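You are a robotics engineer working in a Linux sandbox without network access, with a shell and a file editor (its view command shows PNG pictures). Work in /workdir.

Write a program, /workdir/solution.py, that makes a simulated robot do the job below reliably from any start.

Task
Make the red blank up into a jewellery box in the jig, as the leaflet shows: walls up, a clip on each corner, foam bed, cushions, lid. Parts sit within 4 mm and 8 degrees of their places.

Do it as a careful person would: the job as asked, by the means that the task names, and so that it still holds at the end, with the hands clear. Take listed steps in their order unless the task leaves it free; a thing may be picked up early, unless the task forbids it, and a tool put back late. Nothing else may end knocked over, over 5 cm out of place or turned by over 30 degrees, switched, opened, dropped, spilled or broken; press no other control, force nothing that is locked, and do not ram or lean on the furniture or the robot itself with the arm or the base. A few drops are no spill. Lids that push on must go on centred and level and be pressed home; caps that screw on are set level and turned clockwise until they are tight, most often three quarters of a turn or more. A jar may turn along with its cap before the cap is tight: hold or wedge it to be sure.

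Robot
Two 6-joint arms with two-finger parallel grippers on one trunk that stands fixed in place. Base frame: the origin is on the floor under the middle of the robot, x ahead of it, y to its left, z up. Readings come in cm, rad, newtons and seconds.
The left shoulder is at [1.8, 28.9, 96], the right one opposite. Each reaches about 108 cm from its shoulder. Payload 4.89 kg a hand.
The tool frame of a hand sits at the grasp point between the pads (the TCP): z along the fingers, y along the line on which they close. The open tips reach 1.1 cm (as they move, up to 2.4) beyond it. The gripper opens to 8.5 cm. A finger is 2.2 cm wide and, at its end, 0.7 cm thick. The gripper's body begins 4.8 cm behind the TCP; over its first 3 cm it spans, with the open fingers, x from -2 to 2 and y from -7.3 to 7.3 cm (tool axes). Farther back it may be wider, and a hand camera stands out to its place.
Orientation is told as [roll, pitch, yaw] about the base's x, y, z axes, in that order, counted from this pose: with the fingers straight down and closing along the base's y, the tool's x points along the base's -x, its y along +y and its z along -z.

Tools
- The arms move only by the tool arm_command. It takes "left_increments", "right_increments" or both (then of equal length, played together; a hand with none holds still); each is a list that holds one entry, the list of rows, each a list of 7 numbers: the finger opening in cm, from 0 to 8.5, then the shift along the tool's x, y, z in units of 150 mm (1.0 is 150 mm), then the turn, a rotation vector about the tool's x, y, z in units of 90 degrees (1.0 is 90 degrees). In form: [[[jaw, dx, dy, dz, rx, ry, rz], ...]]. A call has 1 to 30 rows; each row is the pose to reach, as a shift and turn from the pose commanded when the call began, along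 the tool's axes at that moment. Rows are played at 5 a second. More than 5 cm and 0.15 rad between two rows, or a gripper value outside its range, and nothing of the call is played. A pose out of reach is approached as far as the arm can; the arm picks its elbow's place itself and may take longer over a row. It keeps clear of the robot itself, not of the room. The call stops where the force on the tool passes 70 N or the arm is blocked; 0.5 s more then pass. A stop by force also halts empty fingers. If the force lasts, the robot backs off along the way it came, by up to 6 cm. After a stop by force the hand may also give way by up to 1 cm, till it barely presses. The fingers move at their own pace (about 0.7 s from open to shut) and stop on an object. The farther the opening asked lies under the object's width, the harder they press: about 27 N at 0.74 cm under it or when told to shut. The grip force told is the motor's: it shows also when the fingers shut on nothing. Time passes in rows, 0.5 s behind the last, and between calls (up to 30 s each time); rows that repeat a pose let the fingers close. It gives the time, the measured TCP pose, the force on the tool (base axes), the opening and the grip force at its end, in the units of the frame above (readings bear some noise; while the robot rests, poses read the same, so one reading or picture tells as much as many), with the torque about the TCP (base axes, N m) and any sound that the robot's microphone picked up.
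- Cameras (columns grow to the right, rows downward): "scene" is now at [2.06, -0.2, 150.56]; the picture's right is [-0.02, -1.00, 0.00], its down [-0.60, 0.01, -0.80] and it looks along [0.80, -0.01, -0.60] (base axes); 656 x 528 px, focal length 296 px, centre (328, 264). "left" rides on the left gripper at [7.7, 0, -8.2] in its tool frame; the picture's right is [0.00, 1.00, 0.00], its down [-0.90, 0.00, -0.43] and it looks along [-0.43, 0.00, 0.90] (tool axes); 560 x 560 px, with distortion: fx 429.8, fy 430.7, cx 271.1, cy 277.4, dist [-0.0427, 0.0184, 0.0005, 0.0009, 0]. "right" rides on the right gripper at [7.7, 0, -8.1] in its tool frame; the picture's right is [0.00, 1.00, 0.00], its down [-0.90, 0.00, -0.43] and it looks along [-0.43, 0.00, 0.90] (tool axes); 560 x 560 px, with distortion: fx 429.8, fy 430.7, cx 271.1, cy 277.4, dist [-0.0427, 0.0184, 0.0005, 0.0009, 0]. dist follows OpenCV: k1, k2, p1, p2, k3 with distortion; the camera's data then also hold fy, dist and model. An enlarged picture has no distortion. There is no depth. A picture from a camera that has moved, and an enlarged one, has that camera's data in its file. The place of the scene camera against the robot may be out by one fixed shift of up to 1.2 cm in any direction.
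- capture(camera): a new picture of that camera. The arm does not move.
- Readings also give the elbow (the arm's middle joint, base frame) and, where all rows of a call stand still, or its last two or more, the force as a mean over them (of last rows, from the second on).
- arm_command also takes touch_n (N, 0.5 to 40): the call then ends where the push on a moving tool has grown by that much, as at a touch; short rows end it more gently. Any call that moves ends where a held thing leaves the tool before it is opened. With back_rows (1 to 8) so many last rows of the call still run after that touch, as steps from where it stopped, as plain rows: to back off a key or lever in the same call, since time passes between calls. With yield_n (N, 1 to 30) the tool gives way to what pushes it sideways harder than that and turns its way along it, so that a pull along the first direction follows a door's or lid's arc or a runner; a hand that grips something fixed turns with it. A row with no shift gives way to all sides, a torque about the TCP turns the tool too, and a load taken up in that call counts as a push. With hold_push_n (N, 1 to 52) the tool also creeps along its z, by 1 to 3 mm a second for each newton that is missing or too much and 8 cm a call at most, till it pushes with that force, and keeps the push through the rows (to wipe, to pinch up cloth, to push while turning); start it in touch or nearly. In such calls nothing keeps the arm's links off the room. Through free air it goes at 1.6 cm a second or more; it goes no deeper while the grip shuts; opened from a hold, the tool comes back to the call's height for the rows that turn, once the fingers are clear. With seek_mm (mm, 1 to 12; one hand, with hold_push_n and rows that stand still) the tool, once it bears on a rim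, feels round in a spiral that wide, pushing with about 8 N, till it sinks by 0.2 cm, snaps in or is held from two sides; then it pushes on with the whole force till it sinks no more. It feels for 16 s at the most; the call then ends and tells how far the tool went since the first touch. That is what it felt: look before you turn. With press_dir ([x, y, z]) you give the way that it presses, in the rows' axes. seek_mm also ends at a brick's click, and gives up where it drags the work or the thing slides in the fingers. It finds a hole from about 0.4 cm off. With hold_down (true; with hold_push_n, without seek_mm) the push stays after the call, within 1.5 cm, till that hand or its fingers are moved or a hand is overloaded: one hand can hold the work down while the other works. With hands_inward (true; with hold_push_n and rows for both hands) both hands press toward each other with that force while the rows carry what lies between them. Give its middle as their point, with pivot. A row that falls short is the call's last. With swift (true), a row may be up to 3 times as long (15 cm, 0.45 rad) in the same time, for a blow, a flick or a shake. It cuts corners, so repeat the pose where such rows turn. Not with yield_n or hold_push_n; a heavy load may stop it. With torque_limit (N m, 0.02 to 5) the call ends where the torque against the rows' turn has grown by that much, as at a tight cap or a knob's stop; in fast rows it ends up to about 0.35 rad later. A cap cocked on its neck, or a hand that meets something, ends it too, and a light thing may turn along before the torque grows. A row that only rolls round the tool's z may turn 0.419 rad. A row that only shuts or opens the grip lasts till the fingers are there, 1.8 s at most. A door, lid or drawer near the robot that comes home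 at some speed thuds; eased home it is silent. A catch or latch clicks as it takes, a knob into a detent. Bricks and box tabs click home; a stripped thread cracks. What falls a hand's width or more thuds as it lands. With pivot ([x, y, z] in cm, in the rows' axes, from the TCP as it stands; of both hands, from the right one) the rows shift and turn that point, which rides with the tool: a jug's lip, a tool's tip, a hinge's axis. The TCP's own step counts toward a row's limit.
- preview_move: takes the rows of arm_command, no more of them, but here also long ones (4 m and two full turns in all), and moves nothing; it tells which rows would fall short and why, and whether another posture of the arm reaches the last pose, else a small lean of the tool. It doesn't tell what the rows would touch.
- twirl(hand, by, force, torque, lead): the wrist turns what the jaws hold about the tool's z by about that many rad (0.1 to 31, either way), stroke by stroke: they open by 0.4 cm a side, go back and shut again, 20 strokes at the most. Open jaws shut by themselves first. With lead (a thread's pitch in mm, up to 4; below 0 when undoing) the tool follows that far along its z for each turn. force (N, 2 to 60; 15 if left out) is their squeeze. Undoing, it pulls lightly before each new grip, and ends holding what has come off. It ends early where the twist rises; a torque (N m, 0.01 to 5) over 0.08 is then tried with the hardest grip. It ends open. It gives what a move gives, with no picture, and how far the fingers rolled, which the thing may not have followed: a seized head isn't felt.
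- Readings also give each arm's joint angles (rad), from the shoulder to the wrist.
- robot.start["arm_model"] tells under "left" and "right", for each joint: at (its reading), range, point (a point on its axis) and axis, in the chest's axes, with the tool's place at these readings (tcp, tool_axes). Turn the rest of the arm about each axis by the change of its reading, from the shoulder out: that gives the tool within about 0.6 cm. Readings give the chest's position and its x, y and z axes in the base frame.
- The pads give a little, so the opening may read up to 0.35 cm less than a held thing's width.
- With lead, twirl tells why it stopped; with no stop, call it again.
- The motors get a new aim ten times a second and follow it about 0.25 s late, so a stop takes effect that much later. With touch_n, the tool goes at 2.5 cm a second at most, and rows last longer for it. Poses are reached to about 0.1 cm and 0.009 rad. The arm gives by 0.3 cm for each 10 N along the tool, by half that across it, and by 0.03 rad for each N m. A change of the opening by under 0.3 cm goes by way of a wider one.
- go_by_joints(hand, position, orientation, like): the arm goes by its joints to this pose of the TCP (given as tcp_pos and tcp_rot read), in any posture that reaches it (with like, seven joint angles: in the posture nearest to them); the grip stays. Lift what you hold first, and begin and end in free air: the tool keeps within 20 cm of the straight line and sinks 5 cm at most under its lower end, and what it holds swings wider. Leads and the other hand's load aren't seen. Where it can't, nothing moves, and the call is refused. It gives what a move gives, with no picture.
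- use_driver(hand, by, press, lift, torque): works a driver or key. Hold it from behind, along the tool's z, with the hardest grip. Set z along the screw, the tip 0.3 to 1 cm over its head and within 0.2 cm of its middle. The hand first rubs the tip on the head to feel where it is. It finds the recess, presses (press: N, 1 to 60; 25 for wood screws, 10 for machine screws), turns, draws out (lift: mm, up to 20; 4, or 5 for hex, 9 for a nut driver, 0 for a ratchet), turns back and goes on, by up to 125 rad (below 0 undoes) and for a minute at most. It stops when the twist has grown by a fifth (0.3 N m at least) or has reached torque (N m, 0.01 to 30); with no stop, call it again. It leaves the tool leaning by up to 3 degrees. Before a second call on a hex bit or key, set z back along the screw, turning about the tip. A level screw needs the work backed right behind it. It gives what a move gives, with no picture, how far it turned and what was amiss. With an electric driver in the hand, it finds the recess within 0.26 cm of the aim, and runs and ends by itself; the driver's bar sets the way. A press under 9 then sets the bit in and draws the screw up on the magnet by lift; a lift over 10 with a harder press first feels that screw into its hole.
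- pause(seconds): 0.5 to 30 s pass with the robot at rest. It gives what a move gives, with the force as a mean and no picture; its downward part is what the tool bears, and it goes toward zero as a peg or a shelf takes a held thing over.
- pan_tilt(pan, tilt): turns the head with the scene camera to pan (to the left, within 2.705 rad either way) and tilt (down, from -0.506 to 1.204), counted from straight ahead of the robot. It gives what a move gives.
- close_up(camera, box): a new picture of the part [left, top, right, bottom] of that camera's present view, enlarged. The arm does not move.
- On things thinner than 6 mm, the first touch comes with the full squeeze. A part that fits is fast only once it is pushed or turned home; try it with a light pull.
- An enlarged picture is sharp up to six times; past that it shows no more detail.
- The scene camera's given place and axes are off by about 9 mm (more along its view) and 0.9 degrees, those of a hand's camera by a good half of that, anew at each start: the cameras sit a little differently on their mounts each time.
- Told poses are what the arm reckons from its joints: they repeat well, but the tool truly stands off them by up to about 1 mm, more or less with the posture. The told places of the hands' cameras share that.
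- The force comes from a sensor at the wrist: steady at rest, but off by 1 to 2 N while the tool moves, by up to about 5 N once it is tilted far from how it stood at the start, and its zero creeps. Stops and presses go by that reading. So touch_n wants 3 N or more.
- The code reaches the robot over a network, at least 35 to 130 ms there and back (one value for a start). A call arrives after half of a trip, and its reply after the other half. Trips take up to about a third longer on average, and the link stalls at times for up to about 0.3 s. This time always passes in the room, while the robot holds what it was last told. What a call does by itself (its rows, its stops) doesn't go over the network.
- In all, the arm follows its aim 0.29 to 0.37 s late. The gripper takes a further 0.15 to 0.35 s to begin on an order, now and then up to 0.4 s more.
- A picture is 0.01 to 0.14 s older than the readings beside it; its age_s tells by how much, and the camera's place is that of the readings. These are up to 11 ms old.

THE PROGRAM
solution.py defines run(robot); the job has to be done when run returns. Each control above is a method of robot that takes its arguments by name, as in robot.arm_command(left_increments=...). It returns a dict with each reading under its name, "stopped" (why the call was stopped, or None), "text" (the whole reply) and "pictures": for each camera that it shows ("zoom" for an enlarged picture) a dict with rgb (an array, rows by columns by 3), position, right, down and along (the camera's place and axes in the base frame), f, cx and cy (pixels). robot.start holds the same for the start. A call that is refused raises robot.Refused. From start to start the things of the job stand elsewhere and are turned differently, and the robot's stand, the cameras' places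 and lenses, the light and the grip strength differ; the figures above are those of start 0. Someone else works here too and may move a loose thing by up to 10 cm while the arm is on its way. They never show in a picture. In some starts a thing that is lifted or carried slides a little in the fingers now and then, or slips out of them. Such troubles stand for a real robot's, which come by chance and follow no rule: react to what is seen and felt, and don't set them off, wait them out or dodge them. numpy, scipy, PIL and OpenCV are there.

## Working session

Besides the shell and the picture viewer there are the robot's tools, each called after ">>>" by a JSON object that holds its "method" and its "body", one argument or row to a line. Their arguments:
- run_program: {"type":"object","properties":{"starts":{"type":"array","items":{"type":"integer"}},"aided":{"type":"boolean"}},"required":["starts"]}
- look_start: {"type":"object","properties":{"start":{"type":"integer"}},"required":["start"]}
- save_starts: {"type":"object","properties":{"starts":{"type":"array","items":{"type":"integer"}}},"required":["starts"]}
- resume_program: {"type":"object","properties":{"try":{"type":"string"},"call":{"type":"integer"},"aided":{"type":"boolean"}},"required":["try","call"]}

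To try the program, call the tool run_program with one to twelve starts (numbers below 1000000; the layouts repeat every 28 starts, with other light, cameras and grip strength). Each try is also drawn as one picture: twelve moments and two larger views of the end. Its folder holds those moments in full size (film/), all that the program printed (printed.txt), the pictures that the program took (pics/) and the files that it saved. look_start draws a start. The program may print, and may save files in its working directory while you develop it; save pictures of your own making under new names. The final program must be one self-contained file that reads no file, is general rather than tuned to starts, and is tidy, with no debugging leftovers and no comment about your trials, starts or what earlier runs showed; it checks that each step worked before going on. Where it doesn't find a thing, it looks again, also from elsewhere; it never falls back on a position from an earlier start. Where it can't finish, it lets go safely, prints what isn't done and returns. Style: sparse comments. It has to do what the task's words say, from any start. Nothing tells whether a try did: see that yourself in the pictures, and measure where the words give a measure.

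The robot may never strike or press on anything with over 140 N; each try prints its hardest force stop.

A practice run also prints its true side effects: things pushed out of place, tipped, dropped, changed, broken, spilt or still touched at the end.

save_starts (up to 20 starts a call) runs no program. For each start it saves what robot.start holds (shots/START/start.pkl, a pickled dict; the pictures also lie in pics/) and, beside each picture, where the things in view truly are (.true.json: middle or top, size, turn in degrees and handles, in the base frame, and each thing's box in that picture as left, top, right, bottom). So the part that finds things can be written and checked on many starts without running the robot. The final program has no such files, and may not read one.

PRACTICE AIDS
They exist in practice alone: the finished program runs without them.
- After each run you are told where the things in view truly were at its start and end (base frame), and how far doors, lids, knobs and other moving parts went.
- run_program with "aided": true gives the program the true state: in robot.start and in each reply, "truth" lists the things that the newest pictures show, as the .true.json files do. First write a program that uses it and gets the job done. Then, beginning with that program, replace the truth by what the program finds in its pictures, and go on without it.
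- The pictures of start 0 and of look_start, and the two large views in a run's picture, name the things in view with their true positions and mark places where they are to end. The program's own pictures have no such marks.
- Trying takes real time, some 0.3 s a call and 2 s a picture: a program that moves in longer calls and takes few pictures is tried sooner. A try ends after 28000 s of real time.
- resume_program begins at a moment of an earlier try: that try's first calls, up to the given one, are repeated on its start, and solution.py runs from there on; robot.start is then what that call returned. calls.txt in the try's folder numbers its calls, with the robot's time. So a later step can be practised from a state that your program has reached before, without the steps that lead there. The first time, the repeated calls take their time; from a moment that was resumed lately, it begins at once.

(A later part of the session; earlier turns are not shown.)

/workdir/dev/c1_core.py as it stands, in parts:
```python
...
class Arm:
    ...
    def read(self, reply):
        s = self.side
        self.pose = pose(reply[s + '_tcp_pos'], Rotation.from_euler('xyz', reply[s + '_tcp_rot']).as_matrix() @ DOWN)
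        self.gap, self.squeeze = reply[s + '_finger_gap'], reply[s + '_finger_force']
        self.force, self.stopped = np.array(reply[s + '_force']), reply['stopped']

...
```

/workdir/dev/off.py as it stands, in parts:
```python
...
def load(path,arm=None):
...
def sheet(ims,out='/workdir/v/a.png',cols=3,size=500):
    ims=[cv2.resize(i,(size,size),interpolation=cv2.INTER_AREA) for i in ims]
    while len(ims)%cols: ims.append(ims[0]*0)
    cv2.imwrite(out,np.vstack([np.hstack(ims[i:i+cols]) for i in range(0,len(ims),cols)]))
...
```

```bash
cd /workdir; cat dev/dbg.py dev/off.py dev/mont.py dev/e_survey.py dev/e_blank.py
```

```text
import pickle as _pk, time as _time, types as _types
_T0 = _time.time()
_LF = open('log.txt', 'w')
_LOG = {'n': 0, 'truth': {}}
def _fmt(x):
    if isinstance(x, (tuple, list)): return [_fmt(y) for y in x]
    if isinstance(x, (np.ndarray, float, np.floating)): return np.round(np.asarray(x, float), 3).tolist()
    return x
def log(*a):
    print('[%d %.0fs]' % (_LOG['n'], _time.time() - _T0), *[_fmt(x) for x in a], file=_LF, flush=True)
def dump_view(v):
    return dict(png=cv2.imencode('.png', v.rgb)[1], f=v.f, centre=v.centre, hand=v.hand, gap=v.gap, side=v.arm.side, mount=v.arm.mount, told=v.arm.told_mount)
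def save(name, views=(), **kw):
    _pk.dump(dict(views=[dump_view(v) for v in views], truth=_LOG['truth'], **kw), open('%04d_%s.pkl' % (_LOG['n'], name), 'wb'))
class Spy:
    def __init__(s, robot):
        s.r = robot; s.start = robot.start; s.Refused = robot.Refused; _LOG['truth'] = robot.start.get('truth'); s.last = robot.start; s.verbose = False
    def __getattr__(s, name):
        fn = getattr(s.r, name)
        def call(**kw):
            r = fn(**kw); _LOG['n'] += 1
            if 'time_s' in r: s.last = r
            if r.get('pictures'): _LOG['truth'] = r.get('truth')
            extra = [l for l in r['text'].split('\n') if not l.startswith(('left', 'right', 'time', 'chest', 'head')) and 'times; it has' not in l]
            if name == 'arm_command':
                h = 'left' if 'left_increments' in kw else 'right'
                if s.verbose or extra or r['stopped']:
                    log('  ', h, r[h + '_tcp_pos'], r[h + '_tcp_rot'], 'F', r[h + '_force'], 'gap', r[h + '_finger_gap'], r[h + '_finger_force'], r['stopped'], extra)
            elif extra: log('  ', name, extra)
            return r
        return call
def truth(name):
    t = _LOG['truth'] or []
    if isinstance(t, dict): t = t['things']
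    return [x for x in t if x['name'] == name]
import pickle,types,glob,sys,os,time,json
for _f in sorted(glob.glob('/workdir/dev/c[0-9]_*.py')): exec(compile(open(_f).read(),_f,'exec'))
np.set_printoptions(precision=3,suppress=True,linewidth=160)
def log(*a): print(*a)
def save(*a,**k): pass
_st=pickle.load(open('/workdir/shots/0/start.pkl','rb'))
def mkarm(side='right'): return Arm(types.SimpleNamespace(start=_st),side)
def load(path,arm=None):
    d=pickle.load(open(path,'rb')); vs=[]
    for v in d['views']:
        if arm is None or arm.side!=v['side']:
            arm=mkarm(v['side']); arm.mount=v['mount']; arm.told_mount=v['told']
        arm.gap=v['gap']
        vs.append(View(dict(rgb=cv2.imdecode(v['png'],1),f=v['f'],cx=v['centre'][0],cy=v['centre'][1]),v['hand'],arm))
    d['views']=vs
    return d
def draw(view,items,screens=(),im=None,r=1):
    im=view.rgb[...,::-1].copy() if im is None else im
    for k,(shape,T) in enumerate(items):
        _,uv,_=seen_edges(view,shape,T,screens)
        for p in uv: cv2.circle(im,tuple((p*16).round().astype(int)),int(r*16),[(0,255,0),(255,0,255),(255,255,0),(0,0,255)][k%4],-1,cv2.LINE_AA,4)
    return im
def sheet(ims,out='/workdir/v/a.png',cols=3,size=500):
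    ims=[cv2.resize(i,(size,size),interpolation=cv2.INTER_AREA) for i in ims]
    while len(ims)%cols: ims.append(ims[0]*0)
    cv2.imwrite(out,np.vstack([np.hstack(ims[i:i+cols]) for i in range(0,len(ims),cols)]))
def things(d,name):
    t=d['truth'] or []
    if isinstance(t,dict): t=t['things']
    return [x for x in t if x['name']==name]
def sharp(views,shape,Ts,screens=(),blur=1.0):
    s=[]
    for v,T in zip(views,Ts):
        _,uv,n=seen_edges(v,shape,T,screens)
        g=contrast(v,uv,n,0,blur)[:,0]; s.append(np.sqrt(g))
    return np.concatenate(s).mean()
def tune(views,make,p,Ts,steps=(0.08,0.04,0.02,0.01),reach=(0.08,0.05),slack=(1,1,1,.3,.3,.3),blur=1.0):
    p=dict(p)
    for st in steps:
        sh=make(**p); Ts=[fit([v],sh,T,reach,slack)[0] for v,T in zip(views,Ts)]
        best=sharp(views,sh,Ts,blur=blur)
        for k in p:
            for sg in (1,-1):
                while True:
                    q=dict(p); q[k]=round(p[k]+sg*st,3)
                    try: s=sharp(views,make(**q),Ts,blur=blur)
                    except Exception: break
                    if s>best: best,p=s,q
                    else: break
        print(st,best,p)
    return p,Ts
import sys,cv2,numpy as np,glob,os
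def mont(files,out,cols=3,size=None,flip=True):
    ims=[]
    for f in files:
        im=cv2.imread(f)
        if flip and im.shape[0]==560: im=im[::-1,::-1].copy()
        s=size or 560
        im=cv2.resize(im,(s,int(s*im.shape[0]/im.shape[1])),interpolation=cv2.INTER_AREA)
        c=np.zeros((s,s,3),np.uint8); c[:min(s,im.shape[0])]=im[:s]
        cv2.putText(c,os.path.basename(f)[:-4],(4,14),0,0.5,(0,255,0),1)
        ims.append(c)
    while len(ims)%cols: ims.append(ims[0]*0)
    cv2.imwrite(out,np.vstack([np.hstack(ims[i:i+cols]) for i in range(0,len(ims),cols)]))
if __name__=='__main__':
    mont(sys.argv[4:],sys.argv[1],int(sys.argv[2]),int(sys.argv[3]))
def run(robot):
    robot = Spy(robot)
    L, R = Arm(robot, 'left'), Arm(robot, 'right')
    b = np.array(truth('red tray blank')[0]['centre']); J = b + [2, -20.5, -2]
    seen = {}
    def note():
        for t in _LOG['truth']: seen[(t['name'], tuple(t['centre']))] = t
    L.go(L.leaning([50, 48, 105], 0.2))
    R.go(R.sighting(np.array([80, -10, 75.]), 50, 0.45, -2.8), hold=2); over = [R.look()]
    vs = []
    for lean, spin, d in [(0.3, -1.6, 27), (0.15, 0, 27), (0.55, 0, 30), (0.3, 1.6, 27), (0.45, 2.8, 27)]:
        R.go(R.sighting(J, d, lean, spin), hold=2); vs.append(R.look(J, 24))
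    JS = jig_shape()
    T, a = fit(vs, JS, level(J), [0.3,0.3,0.2,0.15,0.1,0.1], slack=(2,2,2,0.003,0.003,0.1), hunt=1.5, mount=True)
    log(T, a, inv(R.told_mount) @ R.mount); save('cal', vs, jig=T); save('over', over, jig=T)
    vs = []
    for dx, dy in [(-5, 6), (13, 8), (15, -5), (13, -18), (15, -31), (6, -42), (-5, -32), (-5, -13)]:
        R.go(R.sighting(J + [dx, dy, 0], 34, 0.45, 2.8), hold=2); vs.append(R.look()); note()
    _LOG['truth'] = list(seen.values())
    save('survey', vs, jig=T)
    spins = [2.1, 0, -2.1]
    for k, t in enumerate(sorted(seen.values(), key=lambda t: -t['centre'][1])):
        w = {'corner clip': 7, 'ring cushion': 12, 'foam bed': 24}.get(t['name'])
        if not w: continue
        p = np.array(t['centre']); vs = []
        for spin in spins:
            for lean in (0.1, 0.2, 0.3, 0.4, 0.5):
                S = R.sighting(p, 22 if w < 20 else 26, lean, spin)
                if R.posture(S) and R.posture(S)[0] > 3: break
            R.go(S, hold=2); vs.append(R.look(p, w))
        spins.reverse()
        save(t['name'].split()[1], vs, jig=T, thing=t)
    R.go(R.leaning([55, -45, 105], 0.2))
    vs = []
    for lean, spin, d in [(0.3, -1.6, 30), (0.15, 0, 30), (0.55, 0, 33), (0.3, 1.6, 30), (0.45, 2.8, 30)]:
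        L.go(L.sighting(b, d, lean, spin), hold=2); vs.append(L.look(b, 27))
    save('lcal', vs, jig=T, thing=truth('red tray blank')[0])
    L.go(L.sighting(b + [0, 22, 0], 42, 0.45, 2.8), hold=2); save('lover', [L.look()], jig=T)
    t = truth('ribboned lid')[0]; p = np.array(t['centre']); vs = []
    for spin in (2.1, 0, -2.1):
        L.go(L.sighting(p, 29, 0.15, spin), hold=2); vs.append(L.look(p, 26))
    save('lid', vs, jig=T, thing=t)
def walls():
    return [(t['name'][15:], t['now']) for t in _LOG['truth'] if 'red tray blank ' in t['name']], truth('red tray blank')
def run(robot):
    robot = Spy(robot); robot.verbose = True
    L, R = Arm(robot, 'left'), Arm(robot, 'right')
    b = np.array(truth('red tray blank')[0]['centre']); J = b + [2, -20.5, -2]
    L.go(L.leaning([55, 42, 105], 0.2))
    vs = []
    for lean, spin, d in [(0.15, 0, 27), (0.3, 1.6, 27), (0.45, 2.8, 27), (0.55, 0, 30), (0.3, -1.6, 27)]:
        R.go(R.sighting(J, d, lean, spin), hold=2); vs.append(R.look(J, 24))
    JS = jig_shape()
    T, a = fit(vs, JS, level(J), [0.3,0.3,0.2,0.15,0.1,0.1], slack=(2,2,2,0.005,0.005,0.1), hunt=1.5, mount=True)
    log(T, a, inv(R.told_mount) @ R.mount); save('cal', vs, jig=T)
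    t = radians(25)
    def pinch(c, dy):
        z = np.array([cos(t), 0, -sin(t)]); y = np.array([sin(t), 0, cos(t)])
        return pose(c + [-5, dy, 0] - z * 3.03, np.column_stack([np.cross(y, z), y, z]))
    G = pinch(b, -5.1); log(R.posture(G))
    pre = shifted(G, -EX * 4)
    R.go(raised(pre, 12), jaw=3.2); R.move(pre); R.move(G, step=1, hold=2, touch_n=6)
    def shot(p):
        sc = robot.start['pictures']['scene']; q = p - sc['position']
        u = sc['cx'] + sc['f'] * (q @ sc['right']) / (q @ sc['along']); v = sc['cy'] + sc['f'] * (q @ sc['down']) / (q @ sc['along'])
        robot.close_up(camera='scene', box=[int(u - 55), int(v - 44), int(u + 55), int(v + 44)]); log(walls())
    L.go(L.sighting(b + [0, -5, 2], 40, 0.5, -1.4), hold=1)
    L.look(b, 30); log(walls())
    R.grip(0); L.look(b, 30); log(walls())
    R.move(raised(G, 2), step=1); L.look(b, 30); log(walls())
    R.move(raised(G, 7), step=1); L.look(b, 30); log(walls())
    P = pinch(J + [0, 0, 2.02], -5.1)
    R.move(raised(P, 7), step=2); L.look(J, 30); log(walls())
    R.move(raised(P, 2), step=1); L.look(J, 30); log(walls())
    R.move(P, step=0.5, hold=2); L.look(J, 30); log(walls())
    R.grip(3.0); L.look(J, 30); log(walls())
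    R.move(shifted(P, -EX * 3.5), step=1); R.move(shifted(P, [-3.5, 0, 12]))
    L.go(L.leaning([55, 42, 105], 0.2))
    R.go(R.sighting(J + [0, 0, 2], 30, 0.15, 0), hold=2); v = R.look(J + [0, 0, 2], 24); log(walls()); save('blank', [v], jig=T)
    H = pose(J + [0, 0, 5.5], DOWN); log(R.posture(H))
    R.go(raised(H, 4), H, jaw=6.0)
    z0 = 77.2 + tip_reach(6.0)
    for k in range(8):
        R.move(pose([*J[:2], z0 - 0.3 * k], DOWN), step=0.5, hold=3)
    R.move(raised(H, 6))
    vs = []
    for lean, spin, d in [(0.15, 0, 25), (0.3, 1.6, 25), (0.45, 2.8, 25), (0.55, 0, 28), (0.3, -1.6, 25)]:
        R.go(R.sighting(J + [0,0,2], d, lean, spin), hold=2, jaw=8.5); vs.append(R.look(J + [0,0,2], 20))
    log(walls()); save('box', vs, jig=T)
```

View /workdir/start0/pics/000_scene.png

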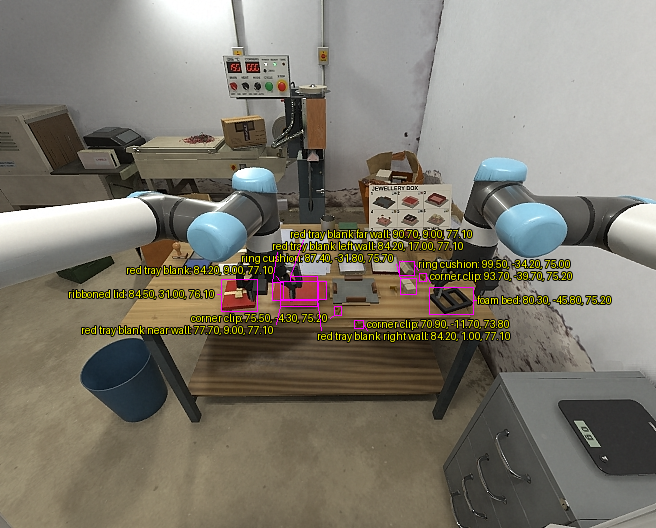

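```bash
cd /workdir/dev; ls ../runs/010_start8/; cat > t5.py <<'E'
exec(open('off.py').read())
d=load(glob.glob('../runs/010_start%s/*_survey.pkl'%sys.argv[1])[0])
o=load(glob.glob('../runs/010_start%s/*_over.pkl'%sys.argv[1])[0])
sheet([v.rgb[...,::-1] for v in d['views']+o['views']],cols=3,size=540)
print(d['jig'][:3,3])
for t in d['truth']: print(t)
E
python t5.py 8
```

```text
0013_cal.pkl
0013_over.pkl
0029_survey.pkl
0035_clip.pkl
0041_clip.pkl
0047_clip.pkl
0053_cushion.pkl
0059_cushion.pkl
0065_clip.pkl
0071_bed.pkl
0082_lcal.pkl
0084_lover.pkl
0090_lid.pkl
calls.txt
film
film.png
log.txt
pics
printed.txt
solution.py
[ 86.195 -11.588  75.111]
{'name': 'red tray blank', 'centre': [84.2, 9.0, 77.1], 'size': [13.0, 10.0, 0.2], 'yaw': -90.0, 'tilt': 0, 'foot_top_z': [77.0, 77.2]}
{'name': 'corner clip', 'centre': [75.6, -13.7, 75.2], 'size': [2.4, 2.4, 1.6], 'yaw': 25.0, 'tilt': 0, 'foot_top_z': [74.4, 76.0]}
{'name': 'corner clip', 'centre': [97.1, -10.7, 74.6], 'size': [2.4, 2.4, 1.6], 'yaw': 102.0, 'tilt': 53, 'foot_top_z': [73.0, 76.2]}
{'name': 'corner clip', 'centre': [72.9, -22.1, 74.1], 'size': [2.4, 2.4, 1.6], 'yaw': -26.0, 'tilt': 90, 'foot_top_z': [72.8, 75.4]}
{'name': 'corner clip', 'centre': [95.0, -36.9, 75.2], 'size': [2.4, 2.4, 1.6], 'yaw': 66.0, 'tilt': 0, 'foot_top_z': [74.4, 76.0]}
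{'name': 'foam bed', 'centre': [78.1, -43.5, 75.2], 'size': [12.1, 9.1, 1.6], 'yaw': -155.0, 'tilt': 0, 'foot_top_z': [74.4, 76.0]}
{'name': 'ring cushion', 'centre': [79.7, -30.5, 75.7], 'size': [3.6, 6.3, 2.7], 'yaw': 100.0, 'tilt': 0, 'foot_top_z': [74.4, 77.1]}
{'name': 'ring cushion', 'centre': [99.3, -29.6, 75.8], 'size': [3.6, 6.3, 2.7], 'yaw': -51.0, 'tilt': 26, 'foot_top_z': [73.1, 78.4]}
{'name': 'ribboned lid', 'centre': [90.2, 29.2, 76.1], 'size': [14.5, 11.5, 3.5], 'yaw': -154.0, 'tilt': 9, 'foot_top_z': [73.0, 79.3]}
{'name': 'red tray blank right wall', 'centre': [84.2, 1.0, 77.1], 'handles': [[84.2, 0.3, 77.1]], 'moves': 'turns', 'axis': [-1.0, 0.0, 0.0], 'pivot': [84.2, 2.5, 77.1], 'now': -0.0, 'shut_open': [90.0, 0.0]}
{'name': 'red tray blank near wall', 'centre': [77.7, 9.0, 77.1], 'handles': [[77.0, 11.1, 77.1]], 'moves': 'turns', 'axis': [0.0, 1.0, 0.0], 'pivot': [79.2, 9.0, 77.1], 'now': -0.0, 'shut_open': [90.0, 0.0]}
{'name': 'plywood board', 'centre': [84.2, -9.0, 75.0], 'size': [83.0, 23.0, 4.0], 'yaw': -90.0, 'tilt': 0, 'foot_top_z': [73.0, 77.0]}
{'name': 'forming jig', 'centre': [86.2, -11.5, 75.7], 'size': [16.6, 13.6, 2.6], 'yaw': -90.0, 'tilt': 0, 'foot_top_z': [74.4, 77.0]}
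{'name': 'red tray blank far wall', 'centre': [90.7, 9.0, 77.1], 'handles': [[91.4, 9.0, 77.1]], 'moves': 'turns', 'axis': [0.0, -1.0, 0.0], 'pivot': [89.2, 9.0, 77.1], 'now': -0.0, 'shut_open': [90.0, 0.0]}
{'name': 'red tray blank left wall', 'centre': [84.2, 17.0, 77.1], 'handles': [[82.6, 17.7, 77.1]], 'moves': 'turns', 'axis': [1.0, 0.0, 0.0], 'pivot': [84.2, 15.5, 77.1], 'now': -0.0, 'shut_open': [90.0, 0.0]}
{'name': 'front right blank near short wall', 'centre': [98.5, 4.5, 73.1], 'handles': [[98.0, 4.5, 73.1]], 'moves': 'turns', 'axis': [0.07, 1.0, 0.0], 'pivot': [99.3, 4.4, 73.2], 'now': 0.0, 'shut_open': [0.0, 90.0]}
{'name': 'front right blank right long wall', 'centre': [104.6, -2.0, 73.1], 'handles': [[104.5, -2.5, 73.1]], 'moves': 'turns', 'axis': [-1.0, 0.07, 0.0], 'pivot': [104.6, -1.2, 73.2], 'now': 0.0, 'shut_open': [0.0, 90.0]}
{'name': 'box blank', 'centre': [105.0, 4.0, 73.1], 'size': [10.4, 11.4, 0.2], 'yaw': -94.0, 'tilt': 0, 'foot_top_z': [73.0, 73.2]}
{'name': 'taped tray', 'centre': [104.0, -11.5, 73.9], 'size': [10.8, 11.8, 1.8], 'yaw': -86.0, 'tilt': 0, 'foot_top_z': [73.0, 74.8]}
{'name': 'maroon box lid', 'centre': [104.0, -26.0, 73.8], 'size': [11.5, 12.5, 1.6], 'yaw': -93.0, 'tilt': 0, 'foot_top_z': [73.0, 74.6]}
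{'name': 'small packing box', 'centre': [105.5, -46.0, 76.5], 'size': [17.0, 15.0, 7.0], 'yaw': -90.0, 'tilt': 0, 'foot_top_z': [73.0, 80.0]}
{'name': 'jewellery box leaflet', 'centre': [126.5, -39.7, 85.4], 'size': [38.0, 18.3, 24.8], 'yaw': -87.0, 'tilt': 0, 'foot_top_z': [73.0, 97.8]}
{'name': 'taped tray', 'centre': [119.0, -12.5, 73.9], 'size': [10.8, 11.8, 1.8], 'yaw': -96.0, 'tilt': 0, 'foot_top_z': [73.0, 74.8]}
```

View /workdir/v/a.png

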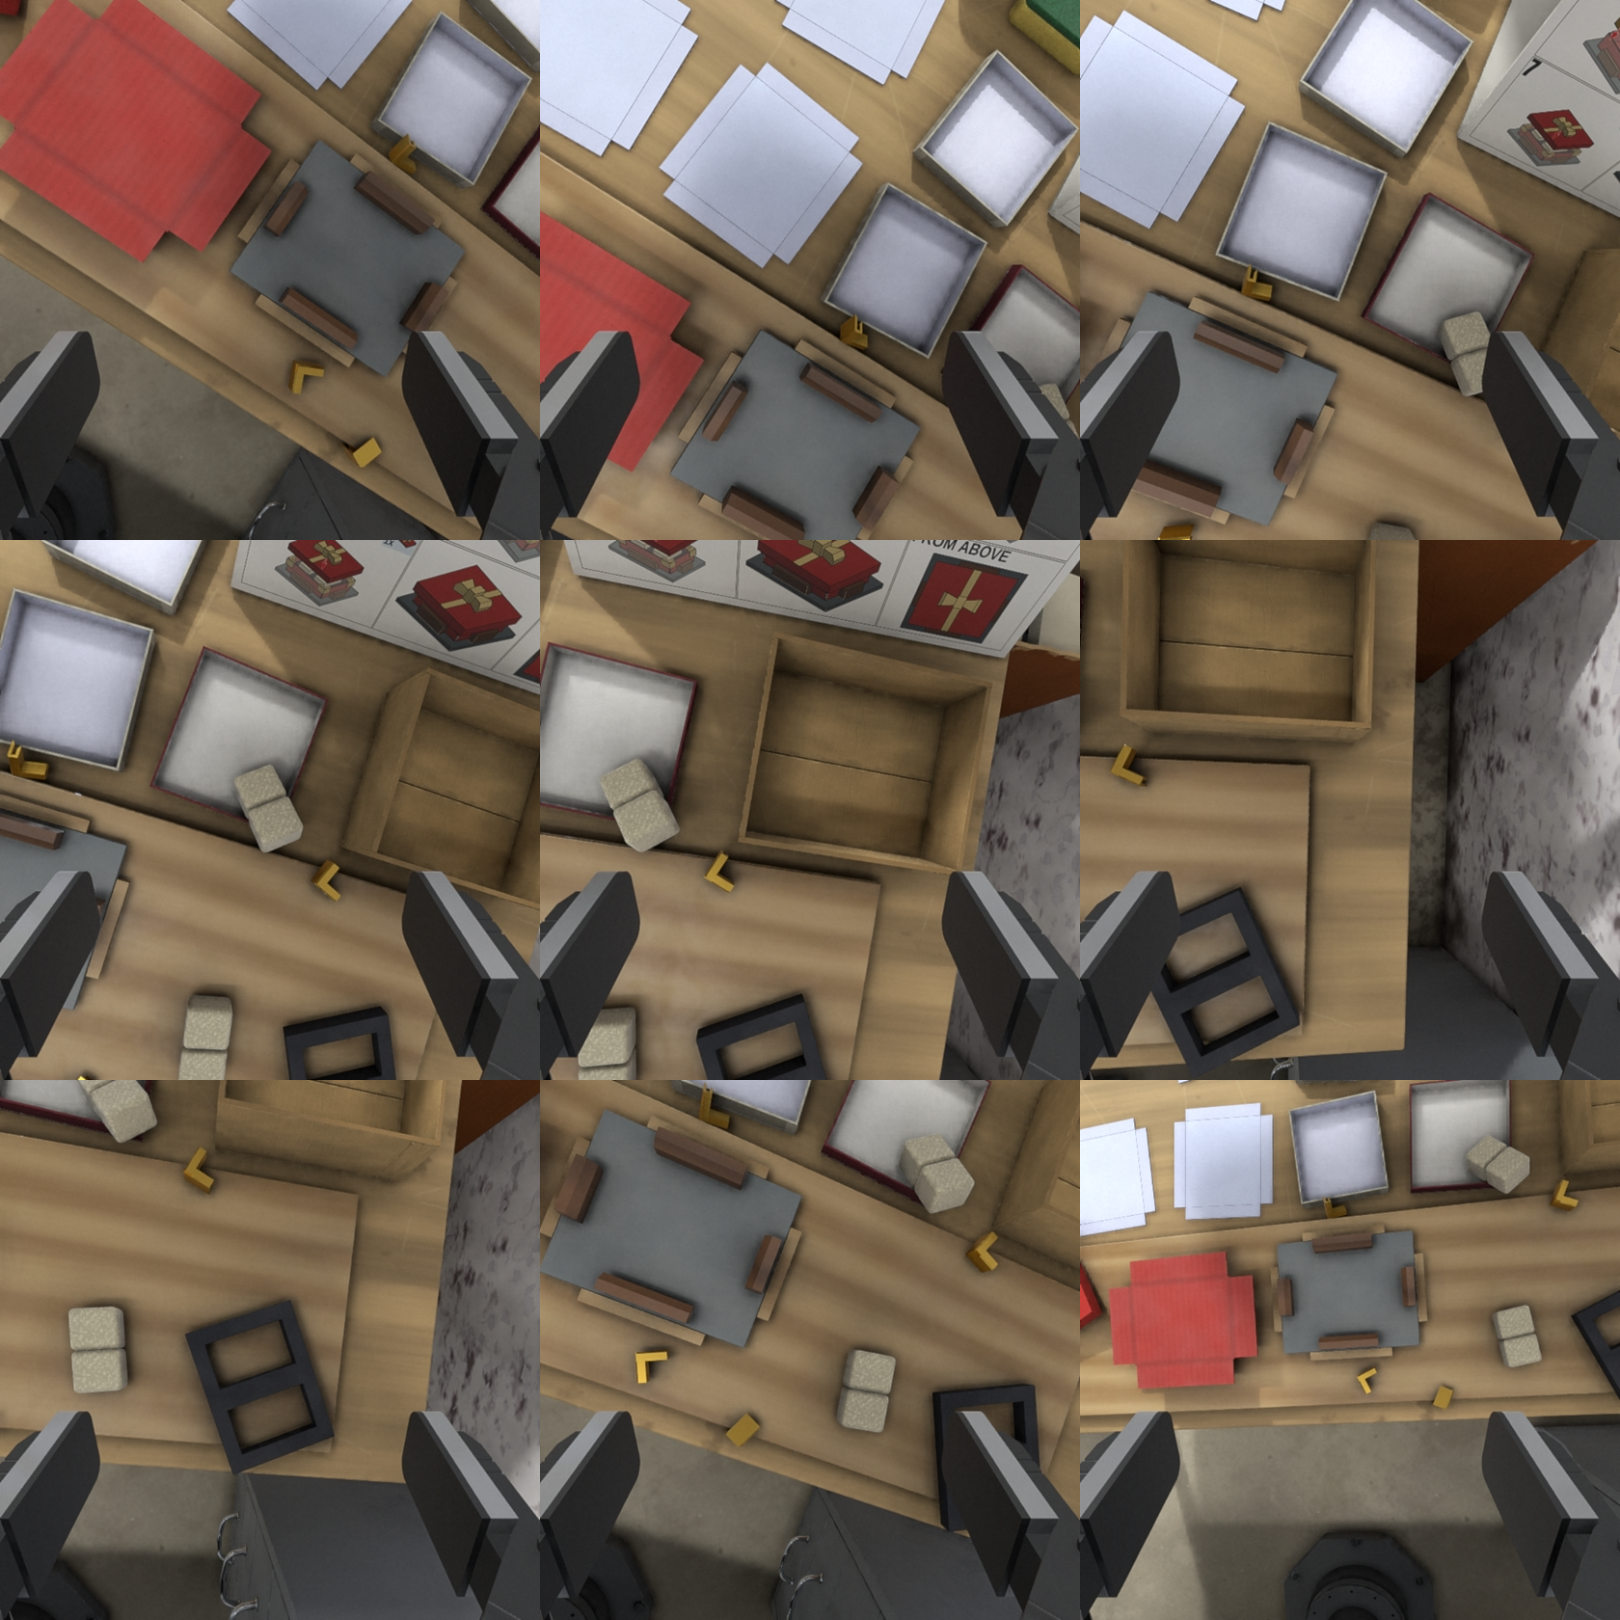

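```bash
cd /workdir/dev; cat > t6.py <<'E'
exec(open('off.py').read())
ims=[]
for s in sys.argv[2:]:
  for f in sorted(glob.glob('../runs/010_start%s/*_%s.pkl'%(s,sys.argv[1]))):
    d=load(f); print(f,d['thing'])
    ims+=[v.rgb[...,::-1] for v in d['views']]
sheet(ims,cols=6,size=300)
E
python t6.py clip 8 4 19
```

```text
../runs/010_start8/0035_clip.pkl {'name': 'corner clip', 'centre': [97.1, -10.7, 74.6], 'size': [2.4, 2.4, 1.6], 'yaw': 102.0, 'tilt': 53, 'foot_top_z': [73.0, 76.2]}
../runs/010_start8/0041_clip.pkl {'name': 'corner clip', 'centre': [75.6, -13.7, 75.2], 'size': [2.4, 2.4, 1.6], 'yaw': 25.0, 'tilt': 0, 'foot_top_z': [74.4, 76.0]}
../runs/010_start8/0047_clip.pkl {'name': 'corner clip', 'centre': [72.9, -22.1, 74.1], 'size': [2.4, 2.4, 1.6], 'yaw': -26.0, 'tilt': 90, 'foot_top_z': [72.8, 75.4]}
../runs/010_start8/0065_clip.pkl {'name': 'corner clip', 'centre': [95.0, -36.9, 75.2], 'size': [2.4, 2.4, 1.6], 'yaw': 66.0, 'tilt': 0, 'foot_top_z': [74.4, 76.0]}
../runs/010_start4/0035_clip.pkl {'name': 'corner clip', 'centre': [97.7, 5.4, 73.8], 'size': [2.4, 2.4, 1.6], 'yaw': -75.0, 'tilt': 180, 'foot_top_z': [73.0, 74.6]}
../runs/010_start4/0041_clip.pkl {'name': 'corner clip', 'centre': [95.1, -5.2, 74.4], 'size': [2.4, 2.4, 1.6], 'yaw': -129.0, 'tilt': 90, 'foot_top_z': [73.2, 75.5]}
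../runs/010_start4/0059_clip.pkl {'name': 'corner clip', 'centre': [81.4, -24.8, 75.2], 'size': [2.4, 2.4, 1.6], 'yaw': 73.0, 'tilt': 0, 'foot_top_z': [74.4, 76.0]}
../runs/010_start4/0065_clip.pkl {'name': 'corner clip', 'centre': [88.7, -31.6, 75.2], 'size': [2.4, 2.4, 1.6], 'yaw': 1.0, 'tilt': 0, 'foot_top_z': [74.4, 76.0]}
../runs/010_start19/0035_clip.pkl {'name': 'corner clip', 'centre': [90.0, -4.9, 73.5], 'size': [2.4, 2.4, 1.6], 'yaw': 172.0, 'tilt': 90, 'foot_top_z': [71.8, 75.2]}
../runs/010_start19/0041_clip.pkl {'name': 'corner clip', 'centre': [63.5, -8.1, 75.2], 'size': [2.4, 2.4, 1.6], 'yaw': -9.0, 'tilt': 0, 'foot_top_z': [74.4, 76.0]}
../runs/010_start19/0047_clip.pkl {'name': 'corner clip', 'centre': [86.8, -13.2, 74.0], 'size': [2.4, 2.4, 1.6], 'yaw': 84.0, 'tilt': 121, 'foot_top_z': [72.2, 75.8]}
../runs/010_start19/0059_clip.pkl {'name': 'corner clip', 'centre': [70.8, -28.4, 75.2], 'size': [2.4, 2.4, 1.6], 'yaw': -49.0, 'tilt': 0, 'foot_top_z': [74.4, 76.0]}
```

View /workdir/v/a.png

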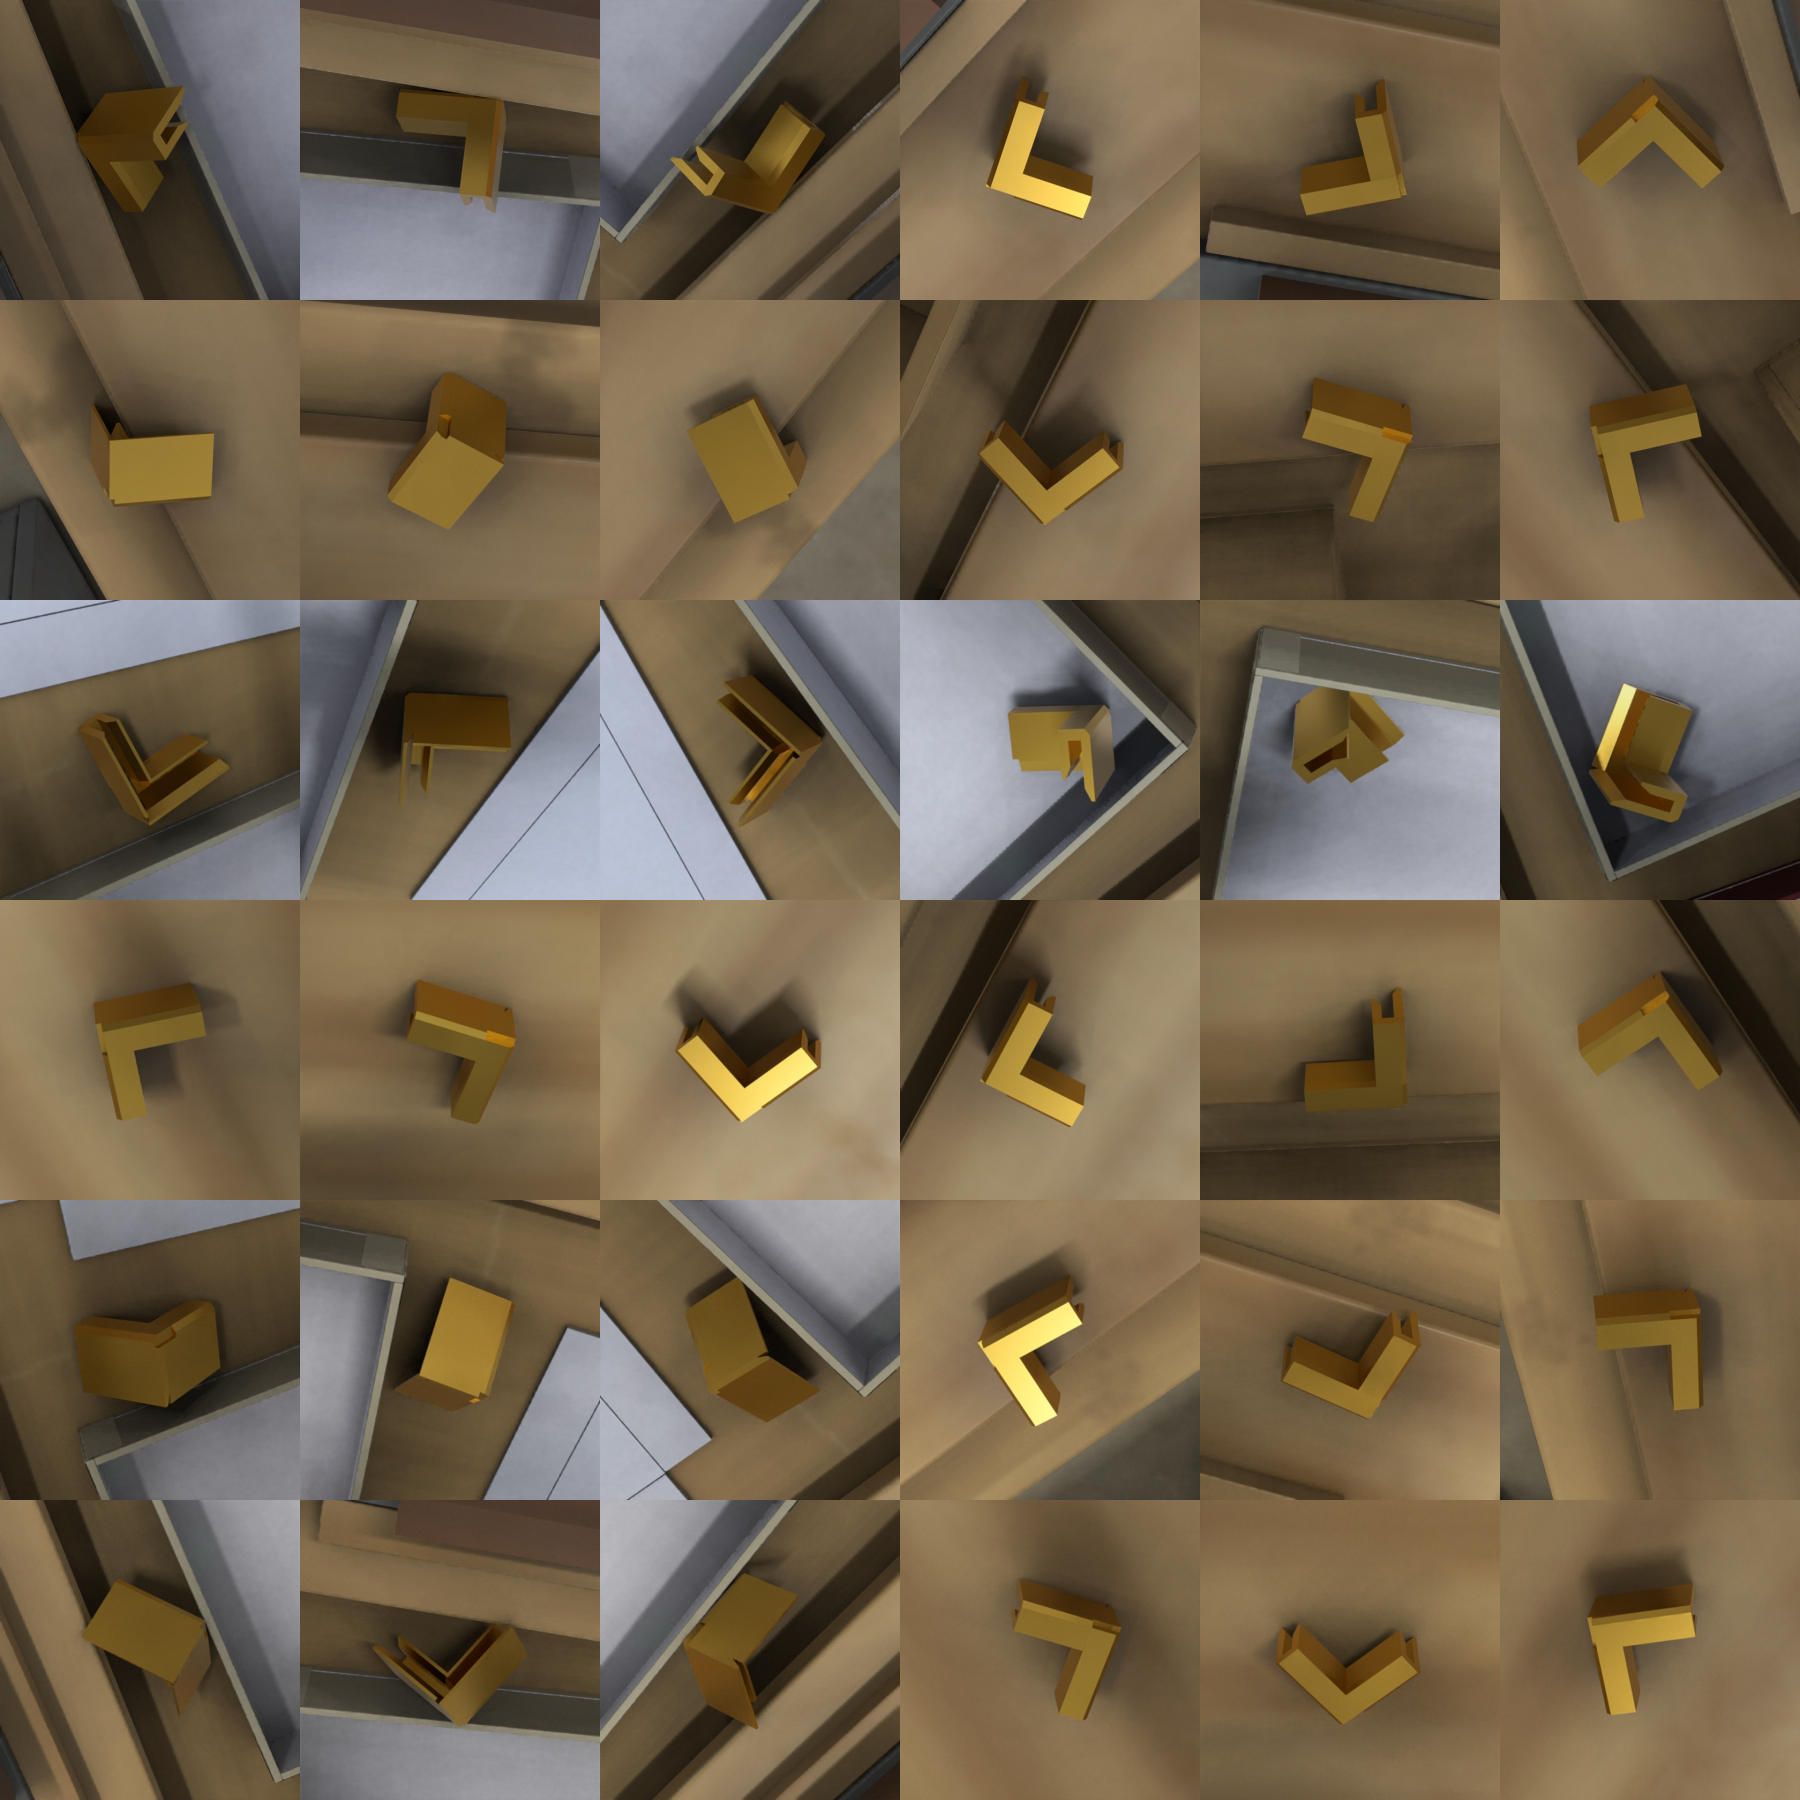

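```bash
cd /workdir/dev; cat > t7.py <<'E'
exec(open('off.py').read())
ims=[]
for f,k in [('8/0035',2),('4/0041',2),('4/0041',0),('4/0035',0),('19/0047',1),('4/0065',1)]:
    d=load('../runs/010_start%s_clip.pkl'%f)
    v=d['views'][k]; print(v.rgb.shape,v.f)
    im=v.rgb[...,::-1]; n=im.shape[0]; im=im[n//5:-n//5,n//5:-n//5]
    ims.append(cv2.resize((255*(im/255.)**0.7).astype(np.uint8),(600,600),interpolation=cv2.INTER_CUBIC))
sheet(ims,cols=3,size=600)
E
python t7.py
```

```text
(560, 560, 3) 1752.2
(560, 560, 3) 1753.3
(560, 560, 3) 1756.6
(560, 560, 3) 1752.2
(560, 560, 3) 1753.3
(560, 560, 3) 1752.2
```

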